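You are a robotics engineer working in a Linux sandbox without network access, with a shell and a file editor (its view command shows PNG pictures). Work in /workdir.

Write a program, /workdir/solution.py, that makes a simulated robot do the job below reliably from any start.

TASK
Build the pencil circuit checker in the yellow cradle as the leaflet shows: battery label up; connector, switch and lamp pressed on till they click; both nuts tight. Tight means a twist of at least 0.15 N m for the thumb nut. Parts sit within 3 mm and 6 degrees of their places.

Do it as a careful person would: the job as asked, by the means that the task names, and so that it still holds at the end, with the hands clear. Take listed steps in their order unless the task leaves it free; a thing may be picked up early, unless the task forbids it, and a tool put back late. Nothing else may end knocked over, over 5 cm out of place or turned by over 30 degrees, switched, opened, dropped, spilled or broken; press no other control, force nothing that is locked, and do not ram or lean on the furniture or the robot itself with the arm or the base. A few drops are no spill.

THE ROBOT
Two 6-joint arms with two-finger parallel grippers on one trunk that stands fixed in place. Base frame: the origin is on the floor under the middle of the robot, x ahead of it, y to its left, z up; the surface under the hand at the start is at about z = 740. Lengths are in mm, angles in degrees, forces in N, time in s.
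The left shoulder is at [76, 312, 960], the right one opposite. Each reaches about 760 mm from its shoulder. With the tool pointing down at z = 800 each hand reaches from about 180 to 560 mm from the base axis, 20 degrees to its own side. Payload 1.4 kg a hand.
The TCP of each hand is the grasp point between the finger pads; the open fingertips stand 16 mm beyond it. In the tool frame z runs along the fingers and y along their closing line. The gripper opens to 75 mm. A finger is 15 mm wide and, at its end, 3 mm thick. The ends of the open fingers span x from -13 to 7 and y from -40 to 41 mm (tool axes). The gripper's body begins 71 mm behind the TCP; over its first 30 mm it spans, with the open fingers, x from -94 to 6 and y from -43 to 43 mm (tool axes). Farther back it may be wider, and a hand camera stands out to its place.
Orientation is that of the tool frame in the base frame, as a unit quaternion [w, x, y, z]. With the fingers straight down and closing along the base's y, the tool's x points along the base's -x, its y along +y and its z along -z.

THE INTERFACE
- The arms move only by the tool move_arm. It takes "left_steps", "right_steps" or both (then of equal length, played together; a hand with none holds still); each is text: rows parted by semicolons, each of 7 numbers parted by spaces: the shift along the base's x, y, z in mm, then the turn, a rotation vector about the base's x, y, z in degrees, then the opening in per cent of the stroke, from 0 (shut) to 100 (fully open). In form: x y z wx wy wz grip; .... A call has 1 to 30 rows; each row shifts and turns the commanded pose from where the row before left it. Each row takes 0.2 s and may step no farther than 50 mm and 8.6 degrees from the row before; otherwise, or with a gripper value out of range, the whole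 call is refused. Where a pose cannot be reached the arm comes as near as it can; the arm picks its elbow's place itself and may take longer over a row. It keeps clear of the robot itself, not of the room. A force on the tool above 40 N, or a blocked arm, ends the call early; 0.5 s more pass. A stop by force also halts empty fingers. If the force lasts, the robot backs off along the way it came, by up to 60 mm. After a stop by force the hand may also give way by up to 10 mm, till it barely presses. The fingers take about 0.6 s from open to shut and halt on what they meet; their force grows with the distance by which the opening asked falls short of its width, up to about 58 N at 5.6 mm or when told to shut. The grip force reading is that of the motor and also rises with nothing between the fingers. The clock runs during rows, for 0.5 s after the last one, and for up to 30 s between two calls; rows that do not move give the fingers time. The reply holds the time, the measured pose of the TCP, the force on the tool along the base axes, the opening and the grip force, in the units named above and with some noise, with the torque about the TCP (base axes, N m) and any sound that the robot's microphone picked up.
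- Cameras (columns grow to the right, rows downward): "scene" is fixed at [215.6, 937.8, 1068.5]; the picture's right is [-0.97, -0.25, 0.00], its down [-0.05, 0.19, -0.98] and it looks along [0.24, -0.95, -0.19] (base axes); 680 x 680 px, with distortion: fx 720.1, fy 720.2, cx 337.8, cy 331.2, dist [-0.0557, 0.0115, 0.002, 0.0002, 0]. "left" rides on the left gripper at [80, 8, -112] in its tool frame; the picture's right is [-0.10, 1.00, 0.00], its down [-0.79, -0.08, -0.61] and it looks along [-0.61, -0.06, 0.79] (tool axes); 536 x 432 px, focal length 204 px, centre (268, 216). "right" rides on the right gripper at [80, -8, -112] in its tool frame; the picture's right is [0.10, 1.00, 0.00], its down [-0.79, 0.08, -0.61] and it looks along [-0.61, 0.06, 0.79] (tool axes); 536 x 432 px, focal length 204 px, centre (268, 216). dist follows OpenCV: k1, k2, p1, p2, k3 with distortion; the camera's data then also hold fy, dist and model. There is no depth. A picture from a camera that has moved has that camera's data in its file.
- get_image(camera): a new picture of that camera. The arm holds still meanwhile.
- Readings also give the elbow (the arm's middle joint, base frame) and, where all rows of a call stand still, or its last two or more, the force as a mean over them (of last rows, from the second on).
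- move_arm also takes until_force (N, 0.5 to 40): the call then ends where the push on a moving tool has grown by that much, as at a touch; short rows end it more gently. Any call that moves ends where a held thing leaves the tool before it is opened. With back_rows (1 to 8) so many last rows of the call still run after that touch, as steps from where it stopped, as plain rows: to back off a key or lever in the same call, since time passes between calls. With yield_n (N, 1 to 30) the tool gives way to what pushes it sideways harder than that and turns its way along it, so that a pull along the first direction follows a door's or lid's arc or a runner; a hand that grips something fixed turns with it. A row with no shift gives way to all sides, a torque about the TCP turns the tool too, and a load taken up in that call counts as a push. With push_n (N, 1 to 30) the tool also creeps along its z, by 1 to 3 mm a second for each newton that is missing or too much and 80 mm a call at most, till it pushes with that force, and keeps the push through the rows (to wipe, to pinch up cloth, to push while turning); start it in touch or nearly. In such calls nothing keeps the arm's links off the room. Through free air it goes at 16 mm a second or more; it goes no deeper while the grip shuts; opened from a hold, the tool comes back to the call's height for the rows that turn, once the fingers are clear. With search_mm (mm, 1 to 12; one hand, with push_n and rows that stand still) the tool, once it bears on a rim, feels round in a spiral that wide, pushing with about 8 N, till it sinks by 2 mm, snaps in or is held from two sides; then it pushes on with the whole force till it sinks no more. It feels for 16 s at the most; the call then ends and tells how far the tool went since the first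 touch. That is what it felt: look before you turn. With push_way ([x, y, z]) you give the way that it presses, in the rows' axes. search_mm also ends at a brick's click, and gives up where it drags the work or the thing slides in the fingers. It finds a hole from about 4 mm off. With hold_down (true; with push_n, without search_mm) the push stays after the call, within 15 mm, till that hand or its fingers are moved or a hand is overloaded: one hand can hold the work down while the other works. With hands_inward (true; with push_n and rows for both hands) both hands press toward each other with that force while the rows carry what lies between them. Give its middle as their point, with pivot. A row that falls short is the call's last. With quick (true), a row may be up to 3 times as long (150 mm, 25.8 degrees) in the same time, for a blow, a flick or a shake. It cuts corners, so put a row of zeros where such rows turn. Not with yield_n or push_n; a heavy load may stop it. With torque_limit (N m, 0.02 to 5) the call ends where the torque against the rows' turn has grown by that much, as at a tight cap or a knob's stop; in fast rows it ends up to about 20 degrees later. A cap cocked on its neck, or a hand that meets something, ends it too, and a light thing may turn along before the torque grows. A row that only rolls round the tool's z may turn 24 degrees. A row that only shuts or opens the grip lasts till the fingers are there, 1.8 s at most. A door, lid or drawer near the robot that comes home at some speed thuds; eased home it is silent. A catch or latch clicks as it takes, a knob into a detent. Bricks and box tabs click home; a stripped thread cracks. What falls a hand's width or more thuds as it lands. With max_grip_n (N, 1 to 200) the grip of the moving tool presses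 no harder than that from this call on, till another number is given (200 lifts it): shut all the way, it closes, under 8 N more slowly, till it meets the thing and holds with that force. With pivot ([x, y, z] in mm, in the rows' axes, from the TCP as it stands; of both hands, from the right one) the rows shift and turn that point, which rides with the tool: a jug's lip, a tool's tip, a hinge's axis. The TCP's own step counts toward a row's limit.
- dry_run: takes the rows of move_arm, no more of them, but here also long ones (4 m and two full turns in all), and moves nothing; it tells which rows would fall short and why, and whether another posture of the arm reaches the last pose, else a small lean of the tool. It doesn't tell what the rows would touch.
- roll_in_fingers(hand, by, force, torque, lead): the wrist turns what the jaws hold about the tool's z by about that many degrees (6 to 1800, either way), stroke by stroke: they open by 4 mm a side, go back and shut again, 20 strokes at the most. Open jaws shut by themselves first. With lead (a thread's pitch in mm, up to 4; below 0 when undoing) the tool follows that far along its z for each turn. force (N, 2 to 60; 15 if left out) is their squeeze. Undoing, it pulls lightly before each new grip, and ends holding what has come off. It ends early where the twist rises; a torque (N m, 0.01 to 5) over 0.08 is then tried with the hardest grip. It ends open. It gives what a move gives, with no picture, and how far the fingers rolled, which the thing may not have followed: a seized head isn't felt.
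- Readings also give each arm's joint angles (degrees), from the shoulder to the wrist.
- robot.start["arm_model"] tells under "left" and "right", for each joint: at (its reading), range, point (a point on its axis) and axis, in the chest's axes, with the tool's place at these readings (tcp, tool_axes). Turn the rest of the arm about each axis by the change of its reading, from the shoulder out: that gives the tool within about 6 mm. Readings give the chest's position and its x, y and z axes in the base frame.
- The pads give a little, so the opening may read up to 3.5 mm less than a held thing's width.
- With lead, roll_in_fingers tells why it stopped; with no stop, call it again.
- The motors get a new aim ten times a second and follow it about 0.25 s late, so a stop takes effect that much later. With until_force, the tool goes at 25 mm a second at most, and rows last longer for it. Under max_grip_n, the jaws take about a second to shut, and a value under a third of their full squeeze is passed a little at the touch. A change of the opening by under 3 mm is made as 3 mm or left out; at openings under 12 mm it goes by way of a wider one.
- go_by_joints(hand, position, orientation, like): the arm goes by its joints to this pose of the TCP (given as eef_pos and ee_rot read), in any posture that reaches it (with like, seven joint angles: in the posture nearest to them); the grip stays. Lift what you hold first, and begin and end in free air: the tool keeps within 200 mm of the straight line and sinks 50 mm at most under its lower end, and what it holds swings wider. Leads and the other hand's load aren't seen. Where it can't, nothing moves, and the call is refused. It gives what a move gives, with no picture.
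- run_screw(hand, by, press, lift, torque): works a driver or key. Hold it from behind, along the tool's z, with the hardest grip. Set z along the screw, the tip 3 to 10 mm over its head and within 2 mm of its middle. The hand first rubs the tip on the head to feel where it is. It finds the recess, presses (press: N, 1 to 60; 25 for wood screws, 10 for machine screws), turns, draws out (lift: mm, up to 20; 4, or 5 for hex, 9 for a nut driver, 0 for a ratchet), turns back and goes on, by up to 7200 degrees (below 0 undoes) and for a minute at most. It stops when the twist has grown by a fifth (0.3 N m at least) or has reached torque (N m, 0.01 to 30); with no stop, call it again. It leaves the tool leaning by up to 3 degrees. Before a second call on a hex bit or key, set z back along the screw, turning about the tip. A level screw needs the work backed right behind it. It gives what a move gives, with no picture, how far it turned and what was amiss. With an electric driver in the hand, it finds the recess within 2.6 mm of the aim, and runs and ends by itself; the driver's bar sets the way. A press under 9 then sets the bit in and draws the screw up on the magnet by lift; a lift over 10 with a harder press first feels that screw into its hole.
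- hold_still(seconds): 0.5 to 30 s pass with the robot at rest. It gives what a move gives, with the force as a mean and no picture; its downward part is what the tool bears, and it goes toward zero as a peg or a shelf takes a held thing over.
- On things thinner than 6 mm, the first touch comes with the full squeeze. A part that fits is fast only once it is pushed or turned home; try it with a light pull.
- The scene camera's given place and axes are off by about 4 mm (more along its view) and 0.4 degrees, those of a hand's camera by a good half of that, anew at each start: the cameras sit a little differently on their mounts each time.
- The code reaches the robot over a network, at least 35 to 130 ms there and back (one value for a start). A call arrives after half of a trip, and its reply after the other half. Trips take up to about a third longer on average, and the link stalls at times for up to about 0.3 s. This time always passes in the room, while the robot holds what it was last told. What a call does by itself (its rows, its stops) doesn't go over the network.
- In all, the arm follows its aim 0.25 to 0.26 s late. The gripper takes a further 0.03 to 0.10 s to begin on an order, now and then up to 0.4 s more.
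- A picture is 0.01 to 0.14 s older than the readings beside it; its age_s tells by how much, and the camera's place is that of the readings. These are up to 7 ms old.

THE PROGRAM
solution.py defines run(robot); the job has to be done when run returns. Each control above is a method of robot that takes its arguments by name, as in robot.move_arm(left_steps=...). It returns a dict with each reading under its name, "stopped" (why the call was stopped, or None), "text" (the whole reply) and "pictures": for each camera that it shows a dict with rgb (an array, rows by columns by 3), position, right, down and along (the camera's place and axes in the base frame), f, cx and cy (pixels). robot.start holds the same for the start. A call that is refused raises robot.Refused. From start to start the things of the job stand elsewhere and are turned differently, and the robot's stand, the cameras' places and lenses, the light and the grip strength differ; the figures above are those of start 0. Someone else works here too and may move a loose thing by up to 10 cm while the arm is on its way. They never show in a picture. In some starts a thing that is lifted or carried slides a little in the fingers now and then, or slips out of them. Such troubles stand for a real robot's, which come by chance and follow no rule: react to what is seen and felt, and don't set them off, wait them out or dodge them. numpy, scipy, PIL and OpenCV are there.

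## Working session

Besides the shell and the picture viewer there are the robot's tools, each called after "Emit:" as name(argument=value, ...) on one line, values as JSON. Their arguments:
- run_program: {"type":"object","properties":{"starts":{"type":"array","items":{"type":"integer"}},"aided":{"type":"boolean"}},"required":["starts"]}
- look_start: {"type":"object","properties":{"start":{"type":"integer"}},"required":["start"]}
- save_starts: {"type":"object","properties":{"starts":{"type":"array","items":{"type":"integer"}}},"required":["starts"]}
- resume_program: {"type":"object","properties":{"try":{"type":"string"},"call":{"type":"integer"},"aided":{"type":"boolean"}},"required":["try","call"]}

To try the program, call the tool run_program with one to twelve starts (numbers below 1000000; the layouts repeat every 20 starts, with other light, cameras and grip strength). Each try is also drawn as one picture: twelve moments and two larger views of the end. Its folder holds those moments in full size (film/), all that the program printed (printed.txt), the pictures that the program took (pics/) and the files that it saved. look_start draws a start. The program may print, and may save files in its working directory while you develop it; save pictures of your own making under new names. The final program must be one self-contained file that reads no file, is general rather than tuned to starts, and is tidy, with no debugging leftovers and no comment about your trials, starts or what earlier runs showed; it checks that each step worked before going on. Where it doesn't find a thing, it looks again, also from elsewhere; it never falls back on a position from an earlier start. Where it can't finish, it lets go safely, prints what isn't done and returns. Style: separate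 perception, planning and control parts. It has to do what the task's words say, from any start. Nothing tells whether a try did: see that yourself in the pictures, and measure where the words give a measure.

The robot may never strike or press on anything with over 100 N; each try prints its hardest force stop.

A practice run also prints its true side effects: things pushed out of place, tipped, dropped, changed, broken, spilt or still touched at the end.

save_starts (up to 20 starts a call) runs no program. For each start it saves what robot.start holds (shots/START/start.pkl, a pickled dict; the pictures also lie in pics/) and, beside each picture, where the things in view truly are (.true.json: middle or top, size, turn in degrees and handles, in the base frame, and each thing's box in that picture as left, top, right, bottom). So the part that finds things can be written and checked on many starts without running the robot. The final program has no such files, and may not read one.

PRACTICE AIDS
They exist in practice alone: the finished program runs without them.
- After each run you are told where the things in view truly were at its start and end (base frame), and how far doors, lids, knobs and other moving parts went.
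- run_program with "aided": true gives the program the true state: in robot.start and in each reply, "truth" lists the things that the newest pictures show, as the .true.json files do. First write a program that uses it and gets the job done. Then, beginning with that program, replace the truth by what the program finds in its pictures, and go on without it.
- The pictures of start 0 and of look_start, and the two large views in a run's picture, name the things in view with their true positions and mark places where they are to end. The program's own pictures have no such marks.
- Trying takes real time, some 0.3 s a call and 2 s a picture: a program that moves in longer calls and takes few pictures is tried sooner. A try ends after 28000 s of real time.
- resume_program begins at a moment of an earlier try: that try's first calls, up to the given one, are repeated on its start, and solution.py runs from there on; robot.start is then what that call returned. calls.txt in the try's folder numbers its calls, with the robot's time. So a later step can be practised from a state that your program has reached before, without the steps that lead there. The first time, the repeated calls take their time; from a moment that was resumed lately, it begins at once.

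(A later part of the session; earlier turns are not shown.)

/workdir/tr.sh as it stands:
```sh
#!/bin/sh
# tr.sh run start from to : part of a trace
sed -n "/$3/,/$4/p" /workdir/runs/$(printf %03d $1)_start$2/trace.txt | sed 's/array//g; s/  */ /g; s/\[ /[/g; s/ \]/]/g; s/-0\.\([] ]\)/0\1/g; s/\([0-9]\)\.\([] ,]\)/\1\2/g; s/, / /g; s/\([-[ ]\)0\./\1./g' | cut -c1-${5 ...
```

```bash
cd /workdir && cat src/i_job.py
```

```text
# ======================================================================================
# Control: looking around
# ======================================================================================


class Scout:
    """Takes the hands' cameras to where they can see, and keeps the bench up to date."""

    def __init__(self, hands, bench, planner):
        self.hands, self.bench, self.planner = hands, bench, planner

    def look_at(self, place, distance, swings=(0,), hands=None):
        """Views of a place from so many degrees round it, as far as a hand can get them."""
        views = []
        for swing in swings:
            if vantage := self.planner.vantage(np.array(place, float), distance, swing, hands):
                hand, tool = vantage
                hand.travel(tool, FULL_OPENING)
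                views.append(hand.look())
        return views

    def glimpses(self, pictures):
        """Rough places of the cradle in the base frame: from the pictures at hand, then from new ones."""
        def sight(picture):
            return sight_cradle(View(picture), TABLE_IN_BASE - TABLE_LEVEL)

        yield max((sight(pictures[hand.side]) for hand in self.hands), key=lambda sighting: sighting[1])[0]
        yield sight(pictures["scene"])[0]
        for hand in self.hands:
            hand.travel(hand.calibration.base @ pointing_down((380, 0, 980), 0, 20))
            yield sight(hand.photograph())[0]

    def get_bearings(self, hand, middle):
        """Tries to tie a hand's readings to the mat, given roughly where the cradle is in the base frame."""
        for back, height in ((50, 105), (80, 130), (20, 90)):
            hand.calibration = Calibration(hand.kinematics, pose(CRADLE_MIDDLE - middle))
            hand.tool = hand.calibration.true_pose(hand.angles)
            hand.travel(self.planner.lookout(hand, back, height), FULL_OPENING)
            shots = [(hand.photograph(), hand.opening)]
            hand.set_opening(30)
            shots.append((hand.photograph(), hand.opening))
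            hand.mount = measure_mount(shots, nominal_mount(hand.side))
            view = View(shots[0][0], hand.tool @ hand.mount)
            register(view)
            view.screens = gripper_bodies(view.camera @ inv(hand.mount), FULL_OPENING)
            miscount = cradle_shift(view) if view.registered else None
            note('bearings', hand.side, view.registered, miscount, hand.mount[:3, 3], hand.angles)  #D
            if miscount is not None:
                hand.tool = shifted(view.camera, -miscount) @ inv(hand.mount)
                hand.calibration.learn(hand.angles, hand.tool)
                self.bench.base = hand.calibration.stand
                return True
        return False

    def sweep(self, hand, swing=0):
        """Views of the half of the board on a hand's side."""
        side, views = np.sign(hand.shoulder[1]), []
        for x, y in ((-70, 30), (-70, 160), (-70, 280), (85, 280), (85, 160), (85, 30)):
            with contextlib.suppress(Trouble):
                views += self.look_at((x, side * y, 0), 225, [swing], [hand])
        return views

    def survey(self, pictures):
        """Finds the mat with each hand, and the parts on it."""
        middles, views = self.glimpses(pictures), []
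        for hand in reversed(self.hands):
            for middle in middles:
                with contextlib.suppress(Trouble):
                    if middle is not None and self.get_bearings(hand, middle):
                        break
            else:
                raise Trouble("the cradle and the mat could not be made out")
            known = np.r_[apply(inv(self.bench.base), CRADLE_MIDDLE)[:2], middle[2]]
            middles = itertools.chain([known], self.glimpses(pictures))
            views += self.sweep(hand)
        self.bench.discover(views, 1.05)

    def examine(self, thing):
        """Finds a doubtful thing anew from close by."""
        self.bench.forget(thing)
        self.bench.discover(self.look_at(thing.place, 170, (35, 0, -35)), 0.9, leaning=True, hints=[thing])
        confirmed = {other for other in self.bench.loose if norm(other.place - thing.place) < 20}
        self.bench.doubtful -= confirmed
        self.bench.examined |= confirmed
        if not confirmed:
            self.bench.mirages.append(thing)

    def search(self, kind):
        """Looks for a missing part: where it was last seen first, then all over the board."""
        def found(views, leaning):
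            self.bench.discover(views, 0.9 if leaning else 1.05, leaning)
            return any(thing.kind is kind for thing in self.bench.loose)

        for swing in (30, -30):
            place = self.bench.last_seen.get(kind)
            if place is not None and found(self.look_at(place * (1, 1, 0), 210, (swing, 0, -swing)), True):
                return
            for hand in sorted(self.hands, key=lambda hand: hand.parked):
                if found(self.sweep(hand, swing), swing < 0):
                    return
        self.bench.mirages.clear()
        raise Trouble(f"no {kind.name} is to be found")

    def inspect(self):
        """Strikes off the fitted parts that two looks at the cradle do not show."""
        gone = self.bench.fitted
        for swing in (0, 40):
            gone = self.bench.vanished(gone, self.look_at(CRADLE_MIDDLE, 180, [swing])) if gone else []
        for thing in gone:
            self.bench.forget(thing)


# ======================================================================================
# Control: handling the parts
# ======================================================================================

TIGHT = 0.35            # N m, by the motors' reading
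RUNNING_GRIP = 12.0     # N; a nut that has come home slips in so light a grip
SNAPPING_GRIP = 45.0
SNAPPED_SPAN = 57.4     # the opening with battery and connector home in that grip
FULL_GRIP = 200.0
NUT_OPENING = 33.0
FINGER_THICKNESS = 3.9  # where it passes the top of the cradle's posts
FREE_IN_JAWS = np.array([1, 0, 1, 0, 1, 0])     # the shifts and turns that closing jaws do not set right
PINS_OUT = 5.7          # a plug that stays so far above its place under a push stands beside its holes


class Fitter:
    """The skills of a hand, each guided by its camera."""

    def __init__(self, bench, planner):
        self.bench, self.planner = bench, planner

    def recheck(self, thing, view, least_merit):
        """Brings a loose thing's pose up to date; it is trouble if it is not where it was."""
        _, colouring, support, seen = rated(thing, [view], self.bench.scenery(thing))
        note('   recheck', step_between(thing.frame, seen.frame)[[0, 1, 5]], '%.2f %.2f' % (support, colouring))  #D
        if colouring + support < least_merit:
            self.bench.forget(thing)
            raise Trouble(f"the {thing.kind.name} is not where it was")
        thing.frame = seen.frame

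    def reach_round(self, hand, thing, grip):
        """Brings the open fingers down round a loose thing."""
        for attempt in range(6):
            hand.move(thing.frame @ grip.tool, touching=True)
            self.recheck(thing, hand.look(), 0.6)
            miss = step_between(hand.tool, thing.frame @ grip.tool)
            note('   at grip', miss)  #D
            if norm(miss[:3] @ hand.tool[:3, :3] * (1, 0.7, 1)) < 1.3 + 0.3 * attempt:
                return
            if miss[2] < (-4.5 if attempt else -7.5):
                break
            hand.aim = moved(hand.aim, -0.6 * miss)
        self.bench.doubtful.add(thing)
        raise Trouble(f"the fingers do not get down round the {thing.kind.name}")

    def pick(self, thing, transfer):
        hand, grip = transfer.hand, transfer.grip
        thing.frame = transfer.source
        above = corners_of([thing.body])[:, 2].max() - thing.place[2] + 9
        hand.travel(raised(thing.frame @ grip.tool, above + 18), transfer.opening)
        view = hand.look()
        self.recheck(thing, view, 0.9)
        if self.bench.belies(view, thing):
            raise Trouble(f"the {thing.kind.name} lies otherwise than it seemed")
        hand.approach(raised(thing.frame @ grip.tool, above))
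        self.recheck(thing, hand.look(), 0.75)
        self.reach_round(hand, thing, grip)
        self.bench.forget(thing)
        hand.set_opening(max(grip.width - 8, 0), pace=3, max_grip_n=FULL_GRIP)
        if not -3.8 < hand.opening - grip.width < 1.5:
            raise Trouble(f"the fingers missed the {thing.kind.name}")
        view = hand.look()
        askew = step_between(inv(grip.tool), inv(hand.tool) @ thing.frame)
        thing.frame = hand.tool @ moved(inv(grip.tool), askew * FREE_IN_JAWS)
        seen = refine(thing, [view], self.bench.scenery())[0]
        hand.held = Thing(thing.kind, inv(hand.tool) @ seen.frame)
        note('   gripped', step_between(inv(grip.tool), hand.held.frame), 'before', askew)  #D

    def watch(self, hand, seat=None):
        """The pose of the held thing, or of the empty tool, from a new picture.  A seat is measured too."""
        view = hand.look()
        if not hand.held:
            return hand.tool
        thing = Thing(hand.held.kind, hand.load)
        axes = hand.tool[:3, :3]
        freedom = np.zeros((6, 5))
        freedom[:3, 0], freedom[:3, 1], freedom[3:, 2:] = (0, 0, 2), 0.5 * axes[:, 1], axes * (0.5, 2, 1)
        seen, support = refine(thing, [view], self.bench.scenery(), freedom)
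        slide = step_between(thing.frame, seen.frame)
        note('   watch', seen.place, 'in hand', slide, '%.2f' % support)  #D
        if slide[2] > -1.2 and norm(slide[:3]) < 2.5 and norm(slide[3:]) < 2:
            seen.frame = moved(thing.frame, slide * (0.3, 0.3, 0.15, 0.3, 0.3, 0.3))
        hand.held.frame = inv(hand.tool) @ seen.frame
        if seat:
            others = self.bench.things(seat) + [seen.body]
            found, support = refine(seat, [view], others, SLIDING / 10, reaches=(2, 1.5))
            seat.frame = moved(seat.frame, 0.6 * step_between(seat.frame, found.frame))
            note('   seat', found.place, '%.2f %.2f' % (yaw_of(found.frame), support))  #D
        return seen.frame

    def carry(self, hand, target, seat=None):
        hand.travel(hand.placing(target))
        self.watch(hand, seat)
        self.bench.base = hand.calibration.stand

    def line_up(self, hand, seat, place):
        """Brings the held thing, in free air, to a pose in the frame of its seat."""
        for attempt in range(5):
            hand.approach(hand.placing(seat.frame @ place), 0.5 if attempt else 0.8)
            miss = step_between(self.watch(hand, seat), seat.frame @ place)
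            note('   line up', miss)  #D
            if norm(miss[:2]) < 0.45 + 0.1 * attempt and abs(miss[2]) < 1.5 and norm(miss[3:]) < 1.5:
                return
        if norm(miss[:2]) > 3 or abs(miss[2]) > 6:
            raise Trouble("the hand does not come to rest where it should")

    def sink(self, hand, target, height, lead, lag):
        """Lowers the held thing to a pose from so far above it, aiming off by a lead against its drift.

        Returns None, or the height at which it stuck, having stayed behind by more than the lag.
        """
        bias, corners = np.r_[lead, 0, 0, 0], hand.held.kind.corners if hand.held else np.zeros((1, 3))
        for level in np.linspace(height, -1, int((height + 1) / 5.5) + 2)[1:]:
            wanted = raised(target, level)
            for lower in (functools.partial(hand.move, pace=3.0, touching=True), hand.tap):
                lower(hand.placing(moved(wanted, bias)))
                seen = self.watch(hand)
                miss, above = step_between(seen, wanted), apply(seen - wanted, corners)[:, 2].max()
                note('   lowered', '%.1f' % level, miss, '%.1f' % above)  #D
                if above < lag:
                    break
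            if above >= lag or norm(miss[:2]) > 5:
                return max(level + above, 0.0)
            bias += 0.4 * miss * (1, 1, 0, 1, 1, 1)
        return None if norm(miss[:2]) < 1.4 or (hand.held and hand.held.kind in ON_STUDS) else 0.0

    def insert(self, hand, seat, place, entry, tries=10, finish=lambda: True):
        """Lowers the held thing to a pose on its seat and finishes there; when either fails, it lifts and gropes."""
        snags, lead = [], np.zeros(3)
        while len(snags) < tries:
            spot = shifted(place, likeliest_shift(apply(seat.frame, place[:3, 3]), snags) @ seat.frame[:3, :3])
            aim = shifted(spot, lead @ seat.frame[:3, :3])
            if snags:
                hand.move(hand.placing(raised(seat.frame @ aim, entry + 3)), touching=True)
            self.line_up(hand, seat, raised(aim, entry + 2.5))
            stuck = self.sink(hand, seat.frame @ spot, entry + 2.5, lead, min(3.2 + 0.2 * len(snags), 4.4))
            if stuck is None and finish():
                return
            entry = entry if stuck is None else stuck
            snags.append(hand.load[:3, 3])
            lead = np.clip(lead + 0.5 * (apply(seat.frame, spot[:3, 3]) - snags[-1]), -2, 2) * (1, 1, 0)
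            note('  CAUGHT at', stuck and round(stuck, 1), 'spot', (spot - place)[:2, 3], 'landed', (snags[-1] - apply(seat.frame, place[:3, 3]))[:2], 'lead', lead[:2])  #D
        raise Snag("it keeps catching on the way down")

    def press(self, hand, goal, way, most):
        """Pushes the held thing toward its goal, harder and harder, till just after a click."""
        target, bias = hand.placing(goal), np.zeros(6)
        for force in np.arange(2.5, most + 1, 2.5):
            home = hand.clicked
            hand.lean(moved(target, bias), force * way)
            sighted = hand.look().registered
            miss = step_between(hand.load, goal) * sighted
            note('   press', force, miss)  #D
            if home or (force >= 12.5 and miss[:3] @ way > PINS_OUT):
                break
            miss[:3] -= way * (miss[:3] @ way)
            bias += 0.6 * miss
        hand.move(shifted(target, way * ((hand.tool - target)[:3, 3] @ way)), touching=True)
        self.watch(hand)

    def let_go(self, hand):
        if hand.held:
            self.bench.last_seen[hand.held.kind] = hand.load[:3, 3]
        hand.release(self.planner.release_opening(hand) if hand.gripping else hand.asked_opening)
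        hand.move(raised(hand.tool, 30))

    def lay_down(self, hand, destination):
        """Puts the held thing on the mat or on a rest."""
        rests = (rest for rest in self.bench.rests if norm((rest.place - destination[:3, 3])[:2]) < 12)
        seat = next(rests, Thing(CRADLE, pose()))
        place = inv(seat.frame) @ destination
        self.carry(hand, raised(destination, 22))
        with contextlib.suppress(Snag):
            self.insert(hand, seat, place, 9, tries=3)
        self.let_go(hand)

    def fit(self, hand, step, turn):
        """Puts the held part, so turned, in its place, and sees that it has stayed there."""
        seat, part = step.seat, step.part
        goal = inv(seat.frame) @ pose(step.goal[:3, 3], turn)
        start, entry = shifted(goal, step.rest), step.entry - step.rest[2]

        def push_home():
            if step.push:
                self.press(hand, seat.frame @ goal, -unit(step.rest), step.push)
            return hand.clicked or part.kind not in PLUGS

        self.carry(hand, raised(seat.frame @ start, entry + 12), seat)
        hand.clicked = False
        try:
            self.insert(hand, seat, start, entry, finish=push_home)
        except Trouble:
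            if not (hand.gripping and step.admits(hand.load) and (hand.clicked or part.kind is NUT)):
                raise       # unless the part has taken hold, and would lift the cradle with it
        due = seat.frame @ (goal if step.push else start)
        part.frame = pose((*hand.load[:2, 3], due[2, 3]), due[:3, :3])
        self.let_go(hand)
        view = hand.look()
        self.bench.fitted.append(part)
        for thing in [seat] * (seat.kind is BATTERY) + [part] * (part.kind not in (NUT, *PLUGS)):
            thing.frame = refine(thing, [view], self.bench.scenery(thing))[0].frame
        note('  FITTED', step.name, step_between(due, part.frame), hand.clicked)  #D
        snapped = hand.clicked and part.kind in (CONNECTOR, *PLUGS)
        if not snapped and (self.bench.vanished([part], [view]) or not step.admits(part.frame)):
            self.bench.forget(part)
            raise Trouble("it has not stayed in its place")
        step.fast = snapped

    def squeeze(self, battery, connector):
        """Snaps the connector on between the fingers, as the board would slide away from a push."""
        cradle = self.bench.cradle
        battery.frame = cradle.frame @ BATTERY_AT_WALL
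        connector.frame = battery.frame @ CONNECTOR_AT_BATTERY
        posts = cradle.place[0] + BETWEEN_POSTS + (FINGER_THICKNESS, -FINGER_THICKNESS)
        pinch = self.planner.pinch((posts.mean(), *battery.place[1:]))
        if not pinch:
            raise Trouble("no hand can squeeze it on")
        hand, tool = pinch
        hand.travel(raised(tool, 32), FULL_OPENING)
        view = hand.look()
        for thing in (battery, connector) * 2:
            thing.frame = refine(thing, [view], self.bench.scenery(thing))[0].frame
        pads = (posts + (corners_of([battery.body])[:, 0].min(), corners_of([connector.body])[:, 0].max())) / 2
        tool, opening = shifted(tool, (pads.mean() - posts.mean(), 0, 0)), min(np.ptp(pads), np.ptp(posts) - 1.5)
        note('  pinch', hand.side, battery.place, connector.place, pads, tool[:3, 2], tool[:3, 0])  #D
        hand.set_opening(opening)
        hand.clicked = False
        for height in (0, 2):
            with contextlib.suppress(Snag):
                self.insert(hand, cradle, raised(inv(cradle.frame) @ tool, height), 13.5 - height, tries=4)
                hand.send([STILL] * 4, 0, touching=True, max_grip_n=SNAPPING_GRIP)
            span = hand.opening
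            hand.release(opening)
            hand.move(raised(hand.tool, 30))
            if hand.clicked or abs(span - SNAPPED_SPAN) < 0.5:
                battery.frame = cradle.frame @ BATTERY_AT_WALL
                connector.frame = battery.frame @ CONNECTOR_ON_BATTERY
                return
        self.bench.reject(connector)
        raise Trouble("it does not click home")

    def straddle(self, hand, nut, grip):
        """Centres the open fingers on a nut on its stud, and measures how high it sits."""
        for _ in range(3):
            seen, support = refine(nut, [hand.look()], self.bench.scenery(nut), np.eye(6)[:, 2:3] * 2)
            nut.frame = moved(nut.frame, 0.6 * step_between(nut.frame, seen.frame))
            miss = step_between(hand.tool, pose(nut.place) @ grip)
            note('   straddle %.1f' % seen.place[2], miss, '%.2f' % support)  #D
            if norm(miss[:3]) < 2.0:
                return
            hand.move(pose(nut.place) @ grip, heed=0.5)

    @staticmethod
    def spin(hand, path):
        """Runs a nut down in a light grip, and tells whether it met resistance."""
        hand.send([STILL] * 2, 0, touching=True, max_grip_n=RUNNING_GRIP)
        return hand.move(*path, turn=25.5, quick=True, touching=True, torque_limit=0.1)

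    @staticmethod
    def wrench(hand, path):
        """Turns a nut bit by bit in a hard grip, and tells whether it got tight."""
        hand.send([STILL] * 2, 0, touching=True, max_grip_n=FULL_GRIP)
        twists = [0.0, 0.0]
        for tool in path:
            hand.move(tool, touching=True)
            twists.append(hand.torque[2])
            if np.mean(twists[-3:]) > TIGHT:
                return True
        return False

    def tighten(self, nut, goal):
        """Screws a nut down its stud, stroke by stroke, till it is tight."""
        nut.frame = pose((*goal[:2, 3], nut.place[2]))
        strokes = self.planner.strokes(nut)
        if not strokes:
            raise Trouble("no hand can turn it")
        hand, grip, sweep = strokes
        pace = min(24.0, 3.5 / max(norm(grip[:2, 2]), 0.01))
        angles = np.linspace(0, sweep, int(sweep / pace) + 2)
        note('  strokes', hand.side, grip[:3, 2], sweep)  #D

        def at(angle, lead=THREAD_PITCH):
            return raised(pose(nut.place, (0, 0, -angle)), -lead * angle / 360) @ grip

        hand.travel(raised(at(0), 18), NUT_OPENING)
        hand.look()
        hand.move(at(0))
        home = False
        for _ in range(int(3600 / sweep)):
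            self.straddle(hand, nut, grip)
            if home and self.wrench(hand, map(at, np.arange(3, min(sweep, 75), 3))):
                hand.release(NUT_OPENING)
                hand.move(raised(hand.tool, 25))
                return
            home = not home and self.spin(hand, map(at, angles[1:])) and nut.place[2] < goal[2, 3] + 2.5
            reached = np.argmin([norm(rot_vector(inv(at(angle)) @ hand.tool)) for angle in angles])
            nut.frame = raised(nut.frame, -THREAD_PITCH * angles[reached] / 360)
            hand.release(NUT_OPENING)
            hand.move(*(at(angle, 0) for angle in angles[reached::-1]), turn=25.5, quick=True, heed=0.5)
        raise Trouble("it does not get tight")


# ======================================================================================
# Control: the job
# ======================================================================================

MOST_EFFORTS = 12


class Job:
    def __init__(self, robot):
        self.hands = left, right = Hand(robot, "left"), Hand(robot, "right")
        left.partner, right.partner = right, left
        self.bench = Bench()
        self.planner = Planner(self.hands, self.bench)
        self.scout = Scout(self.hands, self.bench, self.planner)
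        self.fitter = Fitter(self.bench, self.planner)
        self.steps = leaflet(self.bench.cradle)
        self.transfer = None

    def undone(self):
        return [step for step in self.steps
                if step.part not in self.bench.fitted or (step.part.kind in (CONNECTOR, NUT) and not step.fast)]

    def carry_out(self, thing, transfer, step):
        """Takes a part, and fits it or lays it down to be taken anew."""
        self.transfer = transfer
        self.fitter.pick(thing, transfer)
        if transfer.final:
            self.fitter.fit(transfer.hand, step, transfer.destination[:3, :3])
        else:
            self.fitter.lay_down(transfer.hand, transfer.destination)
            self.bench.discover(self.scout.look_at(transfer.destination[:3, 3], 190, hands=[transfer.hand]), 1.05)

    def adopt(self, thing, step):
        """Counts a part as fitted that has been found lying in its place."""
        self.bench.forget(thing)
        self.bench.fitted.append(step.part)
        step.part.frame, step.fast = thing.frame, False

    def clear_room(self):
        """Moves the parts away that the pencils would come to lie over."""
        room = Obstacles([(PENCIL_ROOM, self.bench.cradle.frame)])

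        def in_the_way(thing):
            return thing.kind is not PENCIL and thing in self.bench.loose and room.clearance([thing.body], 1) < 1

        for thing in filter(in_the_way, list(self.bench.doubtful)):
            self.scout.examine(thing)
        for thing in filter(in_the_way, list(self.bench.loose)):
            step = next(step for step in self.undone() if step.part.kind is thing.kind)
            if transfer := self.planner.by_way_of_mat(thing, step):
                self.carry_out(thing, transfer, step)

    def fetch(self, step):
        """Does the next thing that brings a step's part nearer to its place."""
        kind = step.part.kind
        if kind is PENCIL:
            self.clear_room()
        if not any(thing.kind is kind for thing in self.bench.loose):
            self.scout.search(kind)
        things = [thing for thing in self.bench.loose if thing.kind is kind]
        for plan, thing in itertools.product((self.planner.straight_in, self.planner.by_way_of_mat), things):
            if thing in self.bench.doubtful:
                return self.scout.examine(thing)
            if kind not in PLUGS and thing is not self.bench.misfit and step.admits(thing.frame):
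                return self.adopt(thing, step)
            if transfer := plan(thing, step):
                return self.carry_out(thing, transfer, step)
        self.bench.doubtful.update(things)
        raise Trouble("no hand can take it")

    def advance(self, step):
        if step.part not in self.bench.fitted:
            return self.fetch(step)
        if step.part.kind is NUT:
            self.fitter.tighten(step.part, step.goal)
        else:
            self.fitter.squeeze(step.seat, step.part)
        step.fast = True

    def recover(self):
        """Frees the working hand, putting back what it still holds, and sees what is left in the cradle."""
        for hand in self.hands:
            if not hand.parked:
                hand.failures.append(hand.tool)
            for place in [self.planner.refuge(hand), self.transfer.source] if hand.held else []:
                with contextlib.suppress(Trouble):
                    if place is not None and hand.held and hand.gripping:
                        self.fitter.lay_down(hand, place)
            if hand.held or hand.touching:
                with contextlib.suppress(Trouble):
                    self.fitter.let_go(hand)
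        with contextlib.suppress(Trouble):
            self.scout.inspect()

    def build(self):
        efforts = collections.Counter()
        while undone := self.undone():
            step = undone[0]
            efforts[step] += 1
            if efforts[step] > MOST_EFFORTS:
                raise Trouble(f"the {step.name} could not be fitted")
            note('STEP', step.name)  #D
            try:
                self.advance(step)
                if not self.undone():
                    self.scout.inspect()
            except Trouble as trouble:
                print(f"{step.name}: {trouble}")
                self.recover()

    def withdraw(self):
        for hand in self.hands:
            with contextlib.suppress(Trouble):
                hand.park()


def run(robot):
    job = Job(robot)
    try:
        job.scout.survey(robot.start["pictures"])
        job.build()
        print("The circuit checker is built.")
    except Trouble as trouble:
        print(f"Stopped: {trouble}.  Not done:", ", ".join(step.name for step in job.undone()))
    job.withdraw()
```

```bash
cd /workdir && cat src/e_find.py src/e_world.py
```

```text
# ======================================================================================
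# Perception: finding the parts
# ======================================================================================

# How often, in per cent, a surface of each colour (rows) is classed as each colour (columns).
# Grey surfaces are bare metal, holes and whatever else may look like anything.
CONFUSION = np.array([[92, 4, 1, 0.3, 0.3, 0.3, 1, 1],
                      [11, 62, 2, 2, 0.5, 4, 3, 16],
                      [4, 4, 71, 1, 0.3, 0.3, 2, 17],
                      [1, 3, 3, 86, 0.3, 0.3, 6, 1],
                      [4, 3, 0.5, 0.3, 91, 0.3, 0.3, 0.5],
                      [3, 4, 1, 1, 0.3, 82, 8, 0.5],
                      [7, 6, 4, 0.5, 0.3, 2, 75, 5],
                      [12.5] * 8])
LIKELIHOOD = np.log(np.float32(CONFUSION))
CONTRAST = (CONFUSION[:, None] / 100 * (LIKELIHOOD[:, None] - LIKELIHOOD)).sum(2)
CONTRAST[GREY] = 0

SLIDING = np.diag([3.0, 3, 0, 0, 0, 12])[:, [0, 1, 5]]
TUMBLING = np.diag([3.0, 3, 3, 12, 12, 12])
SURE_MERIT = 1.45
LEANING_DOUBT = 0.12    # the support by which a leaning pose has to beat a level one
JOLTS = np.vstack([4.5 * np.eye(6)[:2], -4.5 * np.eye(6)[:2], np.outer((30, -30, 90, -90, 180), np.eye(6)[5])])

# colouring and support: how far the pictures' colours and edges bear the thing out, from 0 to about 1.
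Fit = collections.namedtuple("Fit", "score colouring support thing")


def pixel_grid(view, thing, most):
    """At most about so many pixels, as columns and rows, over where a thing would show."""
    outline = view.project(apply(thing.frame, thing.kind.corners))
    low, high = np.clip([outline.min(0), outline.max(0) + 1], 0, view.rgb.shape[1::-1]).astype(int)
    stride = int(np.sqrt(np.prod(high - low) / most)) + 1
    return np.arange(low[0], high[0], stride), np.arange(low[1], high[1], stride), stride


def weigh(thing, views, bodies):
    """How much likelier the views are with the thing among the bodies, and how much if it were there."""
    gain = due = 0.0
    for view in views:
        columns, rows, stride = pixel_grid(view, thing, 120 * thing.kind.radius)
        if len(columns) and len(rows):
            colours, depths = paint(view, [thing.body], columns, rows)
            others, behind = paint(view, bodies, columns, rows)
            shown = (depths < behind + 1) & ~view.covered[np.ix_(rows, columns)]
            seen = view.colours[np.ix_(rows, columns)]
            gain += stride ** 2 * (LIKELIHOOD[colours, seen] - LIKELIHOOD[others, seen])[shown].sum()
            due += stride ** 2 * CONTRAST[colours, others][shown].sum()
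    return gain, due


def cradle_shift(view):
    """The whole squares of the grid by which the cradle shows off its place, or None if it does not show."""
    def weight(shift):
        return weigh(Thing(CRADLE, pose(shift)), [view], [(BOARD, pose(shift))])

    best = np.zeros(3)
    for squares in (range(-10, 11, 5), range(-3, 4)):
        best = max((best + GRID_PITCH * np.array([x, y, 0]) for x in squares for y in squares), key=weight)
    gain, due = weight(best)
    return best if gain > 0.6 * due > 0 else None


def patches(view, mask, size):
    """The pixels of each patch of a mask that may be a thing of that radius on or beside the board."""
    count, labels = cv2.connectedComponents(cv2.dilate(np.uint8(mask), np.ones((5, 5))))
    all_pixels = np.argwhere(mask)[:, ::-1]
    for label in range(1, count):
        pixels = all_pixels[labels[mask] == label]
        middle = view.on_plane(pixels, 8).mean(0)
        area = len(pixels) * ((middle - view.eye) @ view.camera[:3, 2] / view.focal) ** 2
        if len(pixels) > 12 and 2 * size < area < 120 * size and np.all(np.abs(middle[:2]) < MAT_HALF + 110):
            yield pixels


def pencil_poses(points, level):
    """Poses of a pencil along the straightest run of the points, flush with either end of it."""
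    angles = np.radians(np.arange(180))
    offsets = points[:, :2] @ [np.cos(angles), np.sin(angles)]
    on_line = max((np.abs(offsets - offset) < 4.5 for offset in offsets[::len(points) // 12]),
                  key=lambda near: near.sum(0).max())
    points = points[on_line[:, on_line.sum(0).argmax()]]
    middle = points.mean(0)
    way = np.linalg.svd(points - middle, full_matrices=False)[2][0]
    first, last = np.quantile((points - middle) @ way, (0.005, 0.995))
    if last - first < 45:
        return []
    return [PENCIL.resting(middle + along * way, rot((0, 0, np.degrees(np.arctan2(way[1], way[0])) + flip)), level)
            for along in (first + 83, last - 83) for flip in (0, 180)]


def lying_poses(kind, view, pixels, ledge):
    """The poses, at rest on the ground or on a ledge, in which a thing shows its telltale colour at the pixels."""
    middle = pixels.mean(0, keepdims=True)
    levels = {support_level(view.on_plane(middle, 8)[0] * scale) for scale in (0.92, 1.12)}
    levels |= {ledge} if 3 < ledge < 46 else set()
    if kind is PENCIL:
        return [frame for level in levels | {PENCIL_REST_LEVEL}
                for frame in pencil_poses(view.on_plane(pixels, level + 4), level)]
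    frames = [kind.resting((0, 0), turn, level) for turn in kind.lies for level in levels]
    marks = [apply(frame, kind.mark) for frame in frames]
    return [shifted(frame, view.on_plane(middle, mark[2])[0] - mark) for frame, mark in zip(frames, marks)]


def assorted(things, first):
    """The first so many of the things, and of the others the first two of each kind, way up and level."""
    counts = collections.Counter()
    for rank, thing in enumerate(things):
        sort = thing.kind, *np.round(thing.frame[2] / (1, 1, 1, 4))
        counts[sort] += 1
        if rank < first or counts[sort] <= 2:
            yield thing


def guess_things(view, kinds, bodies, leaning):
    """For each patch of colour that the bodies leave unexplained, a rating and what it might be."""
    height, width = view.colours.shape
    expected, behind = paint(view, bodies, np.arange(width), np.arange(height))
    gains = (LIKELIHOOD[:, view.colours] - LIKELIHOOD[expected, view.colours]) * ~view.covered
    gains = np.ascontiguousarray(np.pad(gains, ((0, 0), (0, 40), (0, 40))))

    def slide(thing):
        columns, rows, stride = pixel_grid(view, thing, 50 * thing.kind.radius)
        colours, depths = paint(view, [thing.body], columns, rows)
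        row, column = np.nonzero(depths < behind[np.ix_(rows, columns)] + 15)
        cells = np.ravel_multi_index((colours[row, column], rows[row], columns[column]), gains.shape)
        shift = np.zeros(2, int)
        for steps in (range(-9, 10, 3), range(-2, 3)):
            shifts = shift + np.array(list(itertools.product(steps, steps)))
            gain = gains.take(cells[:, None] + shifts @ (1, gains.shape[2]), mode="wrap").sum(0)
            shift = shifts[gain.argmax()]
        place = view.on_plane(view.project(thing.place)[None] + shift, thing.place[2])[0]
        return gain.max() * stride ** 2, Thing(thing.kind, pose(place, thing.frame[:3, :3]))

    guesses = []
    for kind in kinds:
        known = cv2.dilate(np.uint8((expected == kind.telltale) | (expected == GREY)), np.ones((3, 3))) > 0
        sheen = (kind.telltale == BLACK) & (view.colours == GREY) & np.isin(expected, (GREEN, YELLOW))
        mask = np.uint8(((view.colours == kind.telltale) | sheen) & ~known & ~view.covered)
        mask = cv2.morphologyEx(mask, cv2.MORPH_OPEN, np.ones((3, 3))) > 0
        for pixels in patches(view, mask, kind.radius):
            backdrop = view.eye[2] + view.rays(pixels)[:, 2] * np.minimum(behind[pixels[:, 1], pixels[:, 0]], 2000)
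            ledge = round(np.quantile(backdrop, 0.8)) if leaning else 0
            tried = [slide(Thing(kind, frame)) for frame in lying_poses(kind, view, pixels, ledge)]
            tried.sort(key=lambda guess: -guess[0])
            if tried and tried[0][0] > 60:
                likely = (thing for gain, thing in tried if gain > 0.8 * tried[0][0])
                guesses.append((tried[0][0], list(assorted(likely, 8))[:18]))
    return guesses


def best_views(thing, views, most):
    """The nearest of the views in which the gripper leaves most of the thing to be seen."""
    def worth(view):
        pixels = view.project(apply(thing.frame, thing.kind.solids[0].points[::5]))
        column, row = pixels[view.inside(pixels)].astype(int).T
        return (np.sum(~view.covered[row, column]) / len(pixels)) ** 2 / norm(thing.place - view.eye)

    return sorted(filter(worth, views), key=worth)[-most:]


def refine(thing, views, bodies, freedom=SLIDING, **options):
    """The thing fitted to the edges in the views, and the share of its edges that they bear out."""
    sights = [(view, view.screens + bodies) for view in views]
    frame, support = fit_edges(sights, thing.kind.solids, thing.frame, freedom, **options)
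    return Thing(thing.kind, frame), support


def lengthwise(thing, views, bodies):
    """A pencil slid along itself to where it fits best, as its edges hardly tell that; any other thing as it is."""
    if thing.kind is not PENCIL:
        return thing
    tried = [Thing(PENCIL, thing.frame @ pose((shift, 0, 0))) for shift in (0, -4, 4, -8, 8, -12, 12, -17, 17)]
    return max(tried, key=lambda pencil: weigh(pencil, views, bodies)[0])


def rated(thing, views, bodies, leaning=False):
    """The fit of a thing to the views, level or leaning."""
    if leaning:
        thing, support = refine(thing, views, bodies, TUMBLING, reaches=(7, 6, 5, 4, 3, 2, 1.5))
        support -= LEANING_DOUBT
    else:
        thing, support = refine(lengthwise(thing, views, bodies), views, bodies)
    gain, due = weigh(thing, views, bodies)
    return Fit(gain * (1 + support), gain / (due + 100), support, thing)


def polished(fit, views, bodies):
    """The best fit near one, as its edges may have caught on the wrong ones."""
    for _ in range(2):
        if fit.support > 0.45 or fit.colouring < 0.4 or fit.thing.kind is PENCIL:
            break
        others = [rated(Thing(fit.thing.kind, moved(fit.thing.frame, jolt)), views, bodies) for jolt in JOLTS]
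        best = max(others, key=lambda other: other.score)
        if best.score < 1.03 * fit.score:
            break
        fit = best
    return fit


def find_things(views, kinds, bodies, leaning=False, hints=()):
    """The things of these kinds that the views show beside the bodies, with their merit, best first.

    leaning: whether to reckon with things that lie askew on others.
    hints: things that may be there.
    """
    guesses = [guess for view in views for guess in guess_things(view, kinds, bodies, leaning)]
    guesses = [[hint] for hint in hints] + [things for _, things in sorted(guesses, key=lambda guess: -guess[0])]
    found = []
    while guesses:
        leader = guesses[0][0]
        known, sights = bodies + [thing.body for _, thing in found], best_views(leader, views, 3)
        gain, due = weigh(leader, sights, known)
        if gain < (-0.2 if leaning else 0.2) * due + 30:
            del guesses[0]
            continue
        rivals = [thing for things in guesses for thing in things
                  if thing.kind.telltale == leader.kind.telltale and norm(things[0].place - leader.place) < 24]
        guesses = [things for things in guesses if things[0] not in rivals]
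        rivals.sort(key=lambda thing: (thing not in hints, -weigh(thing, sights, known)[0]))
        fits = [rated(thing, sights, known) for thing in list(assorted(rivals, 4))[:8]]
        fits.sort(key=lambda fit: -fit.score)
        fits[0] = polished(fits[0], sights, known)
        fits += [rated(fit.thing, sights, known, leaning) for fit in fits[:5] if leaning]
        _, colouring, support, thing = max(fits, key=lambda fit: fit.score)
        astray = np.clip((np.abs(thing.place[:2]) - MAT_HALF).max() / 150, 0, 0.3)
        if colouring > (0.4 if leaning else 0.5) and support > 0.2:
            found.append((min(colouring, 1.0) + support - astray, thing))
    return sorted(found, key=lambda entry: -entry[0])

class Bench:
    """What is known to be where.

    doubtful: loose things that want a closer look.
    examined, mirages: things that such a look did and did not bear out.
    misfit: a part that lies in its place but has to be put there anew.
    """

    def __init__(self):
        self.base = pose()
        self.cradle = Thing(CRADLE, pose())
        self.loose, self.fitted, self.rests = [], [], []
        self.doubtful, self.examined, self.mirages = set(), set(), []
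        self.last_seen, self.misfit = {}, None

    def things(self, without=None):
        return [thing.body for thing in self.loose + self.fitted + self.rests if thing is not without]

    def scenery(self, without=None):
        """What a camera may see."""
        return [self.cradle.body, (JIG + BOARD, pose()), (TABLE + TORSO, self.base)] + self.things(without)

    def obstacles(self, without=None):
        """What stands above the mat."""
        return [self.cradle.body, (JIG + KEEP_OUT, pose()), (TORSO, self.base)] + self.things(without)

    def missing(self):
        """The kinds of which a part has not been found."""
        known = [thing.kind for thing in self.loose + self.fitted]
        return [kind for kind, count in KIT.items() if known.count(kind) < count]

    def forget(self, thing):
        (self.loose if thing in self.loose else self.fitted).remove(thing)
        self.last_seen[thing.kind] = thing.place

    def reject(self, part):
        self.forget(part)
        self.misfit = Thing(part.kind, part.frame)
        self.loose.append(self.misfit)

    def vanished(self, things, views):
        """Those of the things that should show in the views but do not."""
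        weights = [(thing, *weigh(thing, views, self.scenery(thing))) for thing in things]
        note('   weights', *['%s %.2f/%.0f' % (thing.kind.name[:3], gain / (due + 1), due) for thing, gain, due in weights])  #D
        return [thing for thing, gain, due in weights if due > 250 and gain < 0.1 * due]

    def belies(self, view, thing):
        """Whether a view casts doubt on how a loose thing lies."""
        if thing not in self.examined:
            fit = rated(thing, [view], self.scenery(thing))
            one, other = fit.thing, polished(fit, [view], self.scenery(thing)).thing
            if thing.kind.angle_between(one.frame, other.frame) > 16 or norm(one.place - other.place) > 2.5:
                self.doubtful.add(thing)
        return thing in self.doubtful

    def discover(self, views, least_merit, leaning=False, hints=()):
        """Drops the loose parts that the views show to be gone, and adds the missing ones that they show."""
        for thing in self.vanished(self.loose, views):
            self.forget(thing)
        rests = [] if self.rests else [PENCIL_REST, PLUG_REST]
        for merit, thing in find_things(views, self.missing() + rests, self.scenery(), leaning, hints):
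            thing.kind in rests or note('   found', thing.kind.name, '%.2f' % merit, thing.place, thing.frame[2, :3], '%.0f' % yaw_of(thing.frame))  #D
            mirage = any(other.kind is thing.kind and norm(other.place - thing.place) < 15 for other in self.mirages)
            if merit < (SURE_MERIT if mirage else least_merit) or apply(inv(self.base), thing.place)[0] < TABLE_EDGE - 8:
                continue
            if thing.kind in rests and support_level(thing.place) == 0:
                self.rests.append(thing)
            if thing.kind in self.missing():
                self.loose.append(thing)
                if merit < SURE_MERIT:
                    self.doubtful.add(thing)
```

```bash
cd /workdir && grep -n "STEP switch" runs/020_start163/trace.txt | head -3; ./tr.sh 20 163 "STEP switch" "XXXX" 200 | grep -v "^ *[0-9]* move\|call" | head -40; cat dev/hook.py
```

```text
881:STEP switch
883:STEP switch
972:STEP switch
STEP switch
 weights lam .00/0
STEP switch
 #549 t=868/1758 r 19 [182.8 -252.4 -2.3 26.2 -14.3 -74.6] g75 F [-1.8 .5 .45] T [.0 .0 -.01] w 74.9 .1 
 #550 look [137.5 -259.8 83.9] off [-.2 1.7 -1.1 .2 .1 0] 
 #551 t=871/1761 r 9 [2.5 13 -2.4 -2.1 0 -30.2] g75 F [2.74 -.48 -.3] T [.04 .02 .07] w 74.9 .0 
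 #552 look [141.4 -246.1 78.4] off [-.2 .4 -1.6 .4 0 0] 
 #553 t=874/1765 r 9 [-2.8 19.6 -3.7 -6.1 -9.4 -29.9] g75 F [2.84 .46 -.84] T [.02 .03 .05] w 74.9 .0 
 #554 look [139.4 -224.7 76] off [-.2 .8 -1.6 .3 .2 .1] 
 weights lam .00/0
 found switch 1.38 [170.5 -258.06 -2.15] [-1 0 0] -32
 found switch .73 [255.65 28.07 2] [0 0 1] 122
 #555 t=883/1779 r 19 [-220.1 190.9 30.7 1.7 33.2 73.1] g75 F [1.52 .59 -.38] T [-.02 .0 .0] w 74.9 .2 
 #556 look [-77.3 -28.6 103.9] off [.7 -.1 -.2 0 .1 0] 
 #557 t=885/1782 r 8 [-5.1 -121.6 -4 .7 1.2 -8.8] g75 F [1.16 .27 .12] T [-.02 .05 .01] w 74.9 .0 
 #558 look [-84.6 -153.3 99.8] off [.7 .2 -.4 .1 0 0] 
 #559 t=887/1786 r 7 [4.8 -114.4 .5 .2 -.4 -9.7] g75 F [-1.79 .05 -.42] T [-.03 .01 .02] w 74.9 .0 
 #560 look [-77.1 -272.1 101.5] off [.6 .8 -.2 .1 -.1 0] 
 #561 t=890/1790 r 10 [136.8 -8 -4.8 4.5 -9.3 1.6] g75 F [-2.27 .55 -.41] T [.0 .02 .02] w 74.9 .0 
 #562 look [56.6 -278.3 99.3] off [.8 1 -.5 .1 .1 0] 
 #563 t=892/1794 r 7 [2.2 111.3 -1 -.2 .2 6.5] g75 F [-1.83 .1 .2] T [.0 .02 .0] w 74.9 .1 
 #564 look [58.4 -164 97.9] off [.1 1.2 .3 .1 0 .1] 
 #565 t=894/1797 r 8 [2 123.8 .9 -1.1 -.4 6.3] g75 F [-2.83 -1.11 -.24] T [.03 -.02 .0] w 74.9 .0 
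 #566 look [60.5 -38.3 98.9] off [0 .3 .5 .1 0 .2] 
 weights lam .73/6896
 found switch 1.34 [170.37 -258.05 -2.15] [-1 0 0] -33
 found switch .93 [-66.52 429.69 2] [0 0 1] 153
 found switch .58 [260.3 14.24 -2.15] [-1 0 0] 104
 found switch .43 [17.75 404.69 -2.15] [-1 0 0] 148
 #567 t=909/1821 r 18 [-290.9 -288.4 115 -6.5 18.1 -39.5] g75 F [.29 -.32 -.67] T [.03 -.02 .02] w 74.9 .0 
 #568 t=914/1827 l 21 [116.2 -520.5 -106.4 -2.2 -21.8 5] g75 F [-1.45 1.77 .1] T [-.05 .01 -.02] w 74.9 .0 
 #569 look [-92 18.8 100.3] off [.9 .5 .2 0 .1 .1] 
 #570 t=916/1831 l 8 [19 134 -1.9 -.1 9.7 6.3] g75 F [1.83 -.99 -.13] T [.03 -.01 .01] w 74.9 .0 
 #571 look [-76.3 152.2 99] off [.4 .5 -.3 .1 -.1 0] 
 #572 t=919/1834 l 7 [3.4 120.4 1.4 -.6 .3 7.8] g75 F [1.34 -.35 .11] T [.04 -.03 .0] w 74.9 .1 
 #573 look [-73.1 270 103.4] off [.4 .3 -.2 0 0 .1] 
 #574 t=922/1839 l 10 [137.7 -8.4 -3.1 4.1 -9.3 2.8] g75 F [-2.77 .97 .12] T [-.05 -.02 .0] w 74.9 .1 
 #575 look [63.9 258.7 98.9] off [-.9 -1.6 0 -.1 0 -.3] 
 #576 t=924/1842 l 7 [-16.9 -121.1 -3 3.4 -9.3 -5.4] g75 F [.1 -.11 .19] T [.03 .01 .03] w 74.9 .0 
 #577 look [49.5 141.1 93.7] off [-.6 -1 -.3 -.1 .2 -.2] 


# ---------------- dev hooks
import pickle as _pk, time as _time, traceback as _tb
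np.set_printoptions(suppress=True,linewidth=200,precision=2)
_say=print; _trace=open('trace.txt','w')
def note(*a): _say(*a,file=_trace,flush=True)
def print(*a): note(*a); _say(*a)
LOG=[]; _STD=('eef_pos','ee_rot','ft_force','ft_torque','gripper_width','grip_force','joint angles','elbow','mean force')
class _Robot:
    def __init__(s,r): s.r=r; s.start=r.start; s.Refused=r.Refused; s.n=0; s.t0=_time.time(); s.truth=r.start.get('truth')
    def __getattr__(s,name):
        def call(**kw):
            rep=getattr(s.r,name)(**kw); s.n+=1
            if 'truth' in rep: s.truth=rep['truth']
            if name!='get_image':
                if rep['t']>globals().get('TMAX',2100): raise RuntimeError('dev time guard')
                side='left' if 'left_steps' in kw or kw.get('hand')=='left' else 'right'
                rows=np.array([[float(x) for x in r.split()] for r in kw[side+'_steps'].split(';')]) if name=='move_arm' else np.zeros((1,7))
                extra={k:v for k,v in rep.items() if not k.endswith(_STD) and k not in ('text','t','pictures','truth','chest position','chest axes') and 'joints allow' not in k and v is not None}
                note('  #%d t=%.0f/%.0f'%(s.n,rep['t'],_time.time()-s.t0),side[0],name if name!='move_arm' else len(rows),rows[:,:6].sum(0).round(1),'g%.0f'%(rows[-1,6]*.75),{k:v for k,v in kw.items() if 'steps' not in k} or '','F',rep.get(side+'_mean force',rep[side+'_ft_force']),'T',rep[side+'_ft_torque'],'w',rep[side+'_gripper_width'],rep[side+'_grip_force'],extra or '')
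                LOG.append(dict(kind='move',n=s.n,side=side,kw=kw,reply={k:v for k,v in rep.items() if k!='pictures'}))
            return rep
        return call
_look=Hand.look
def _logged_look(self):
    before=self.tool; v=_look(self)
    LOG.append(dict(kind='view',n=self.robot.n,side=self.side,camera=v.camera,registered=v.registered,tool=self.tool,opening=self.opening,truth=self.robot.truth,angles=self.angles,held=self.held and (self.held.kind.name,self.held.frame)))
    e=step_between(before,self.tool)
    note('  #%d look'%self.robot.n,self.tool[:3,3].round(1),'off',e.round(1),'' if v.registered else 'NOT REGISTERED')
    return v
Hand.look=_logged_look
_run=run
def run(robot):
    try: _run(_Robot(robot))
    finally: _pk.dump(LOG,open('log.pkl','wb'))
```

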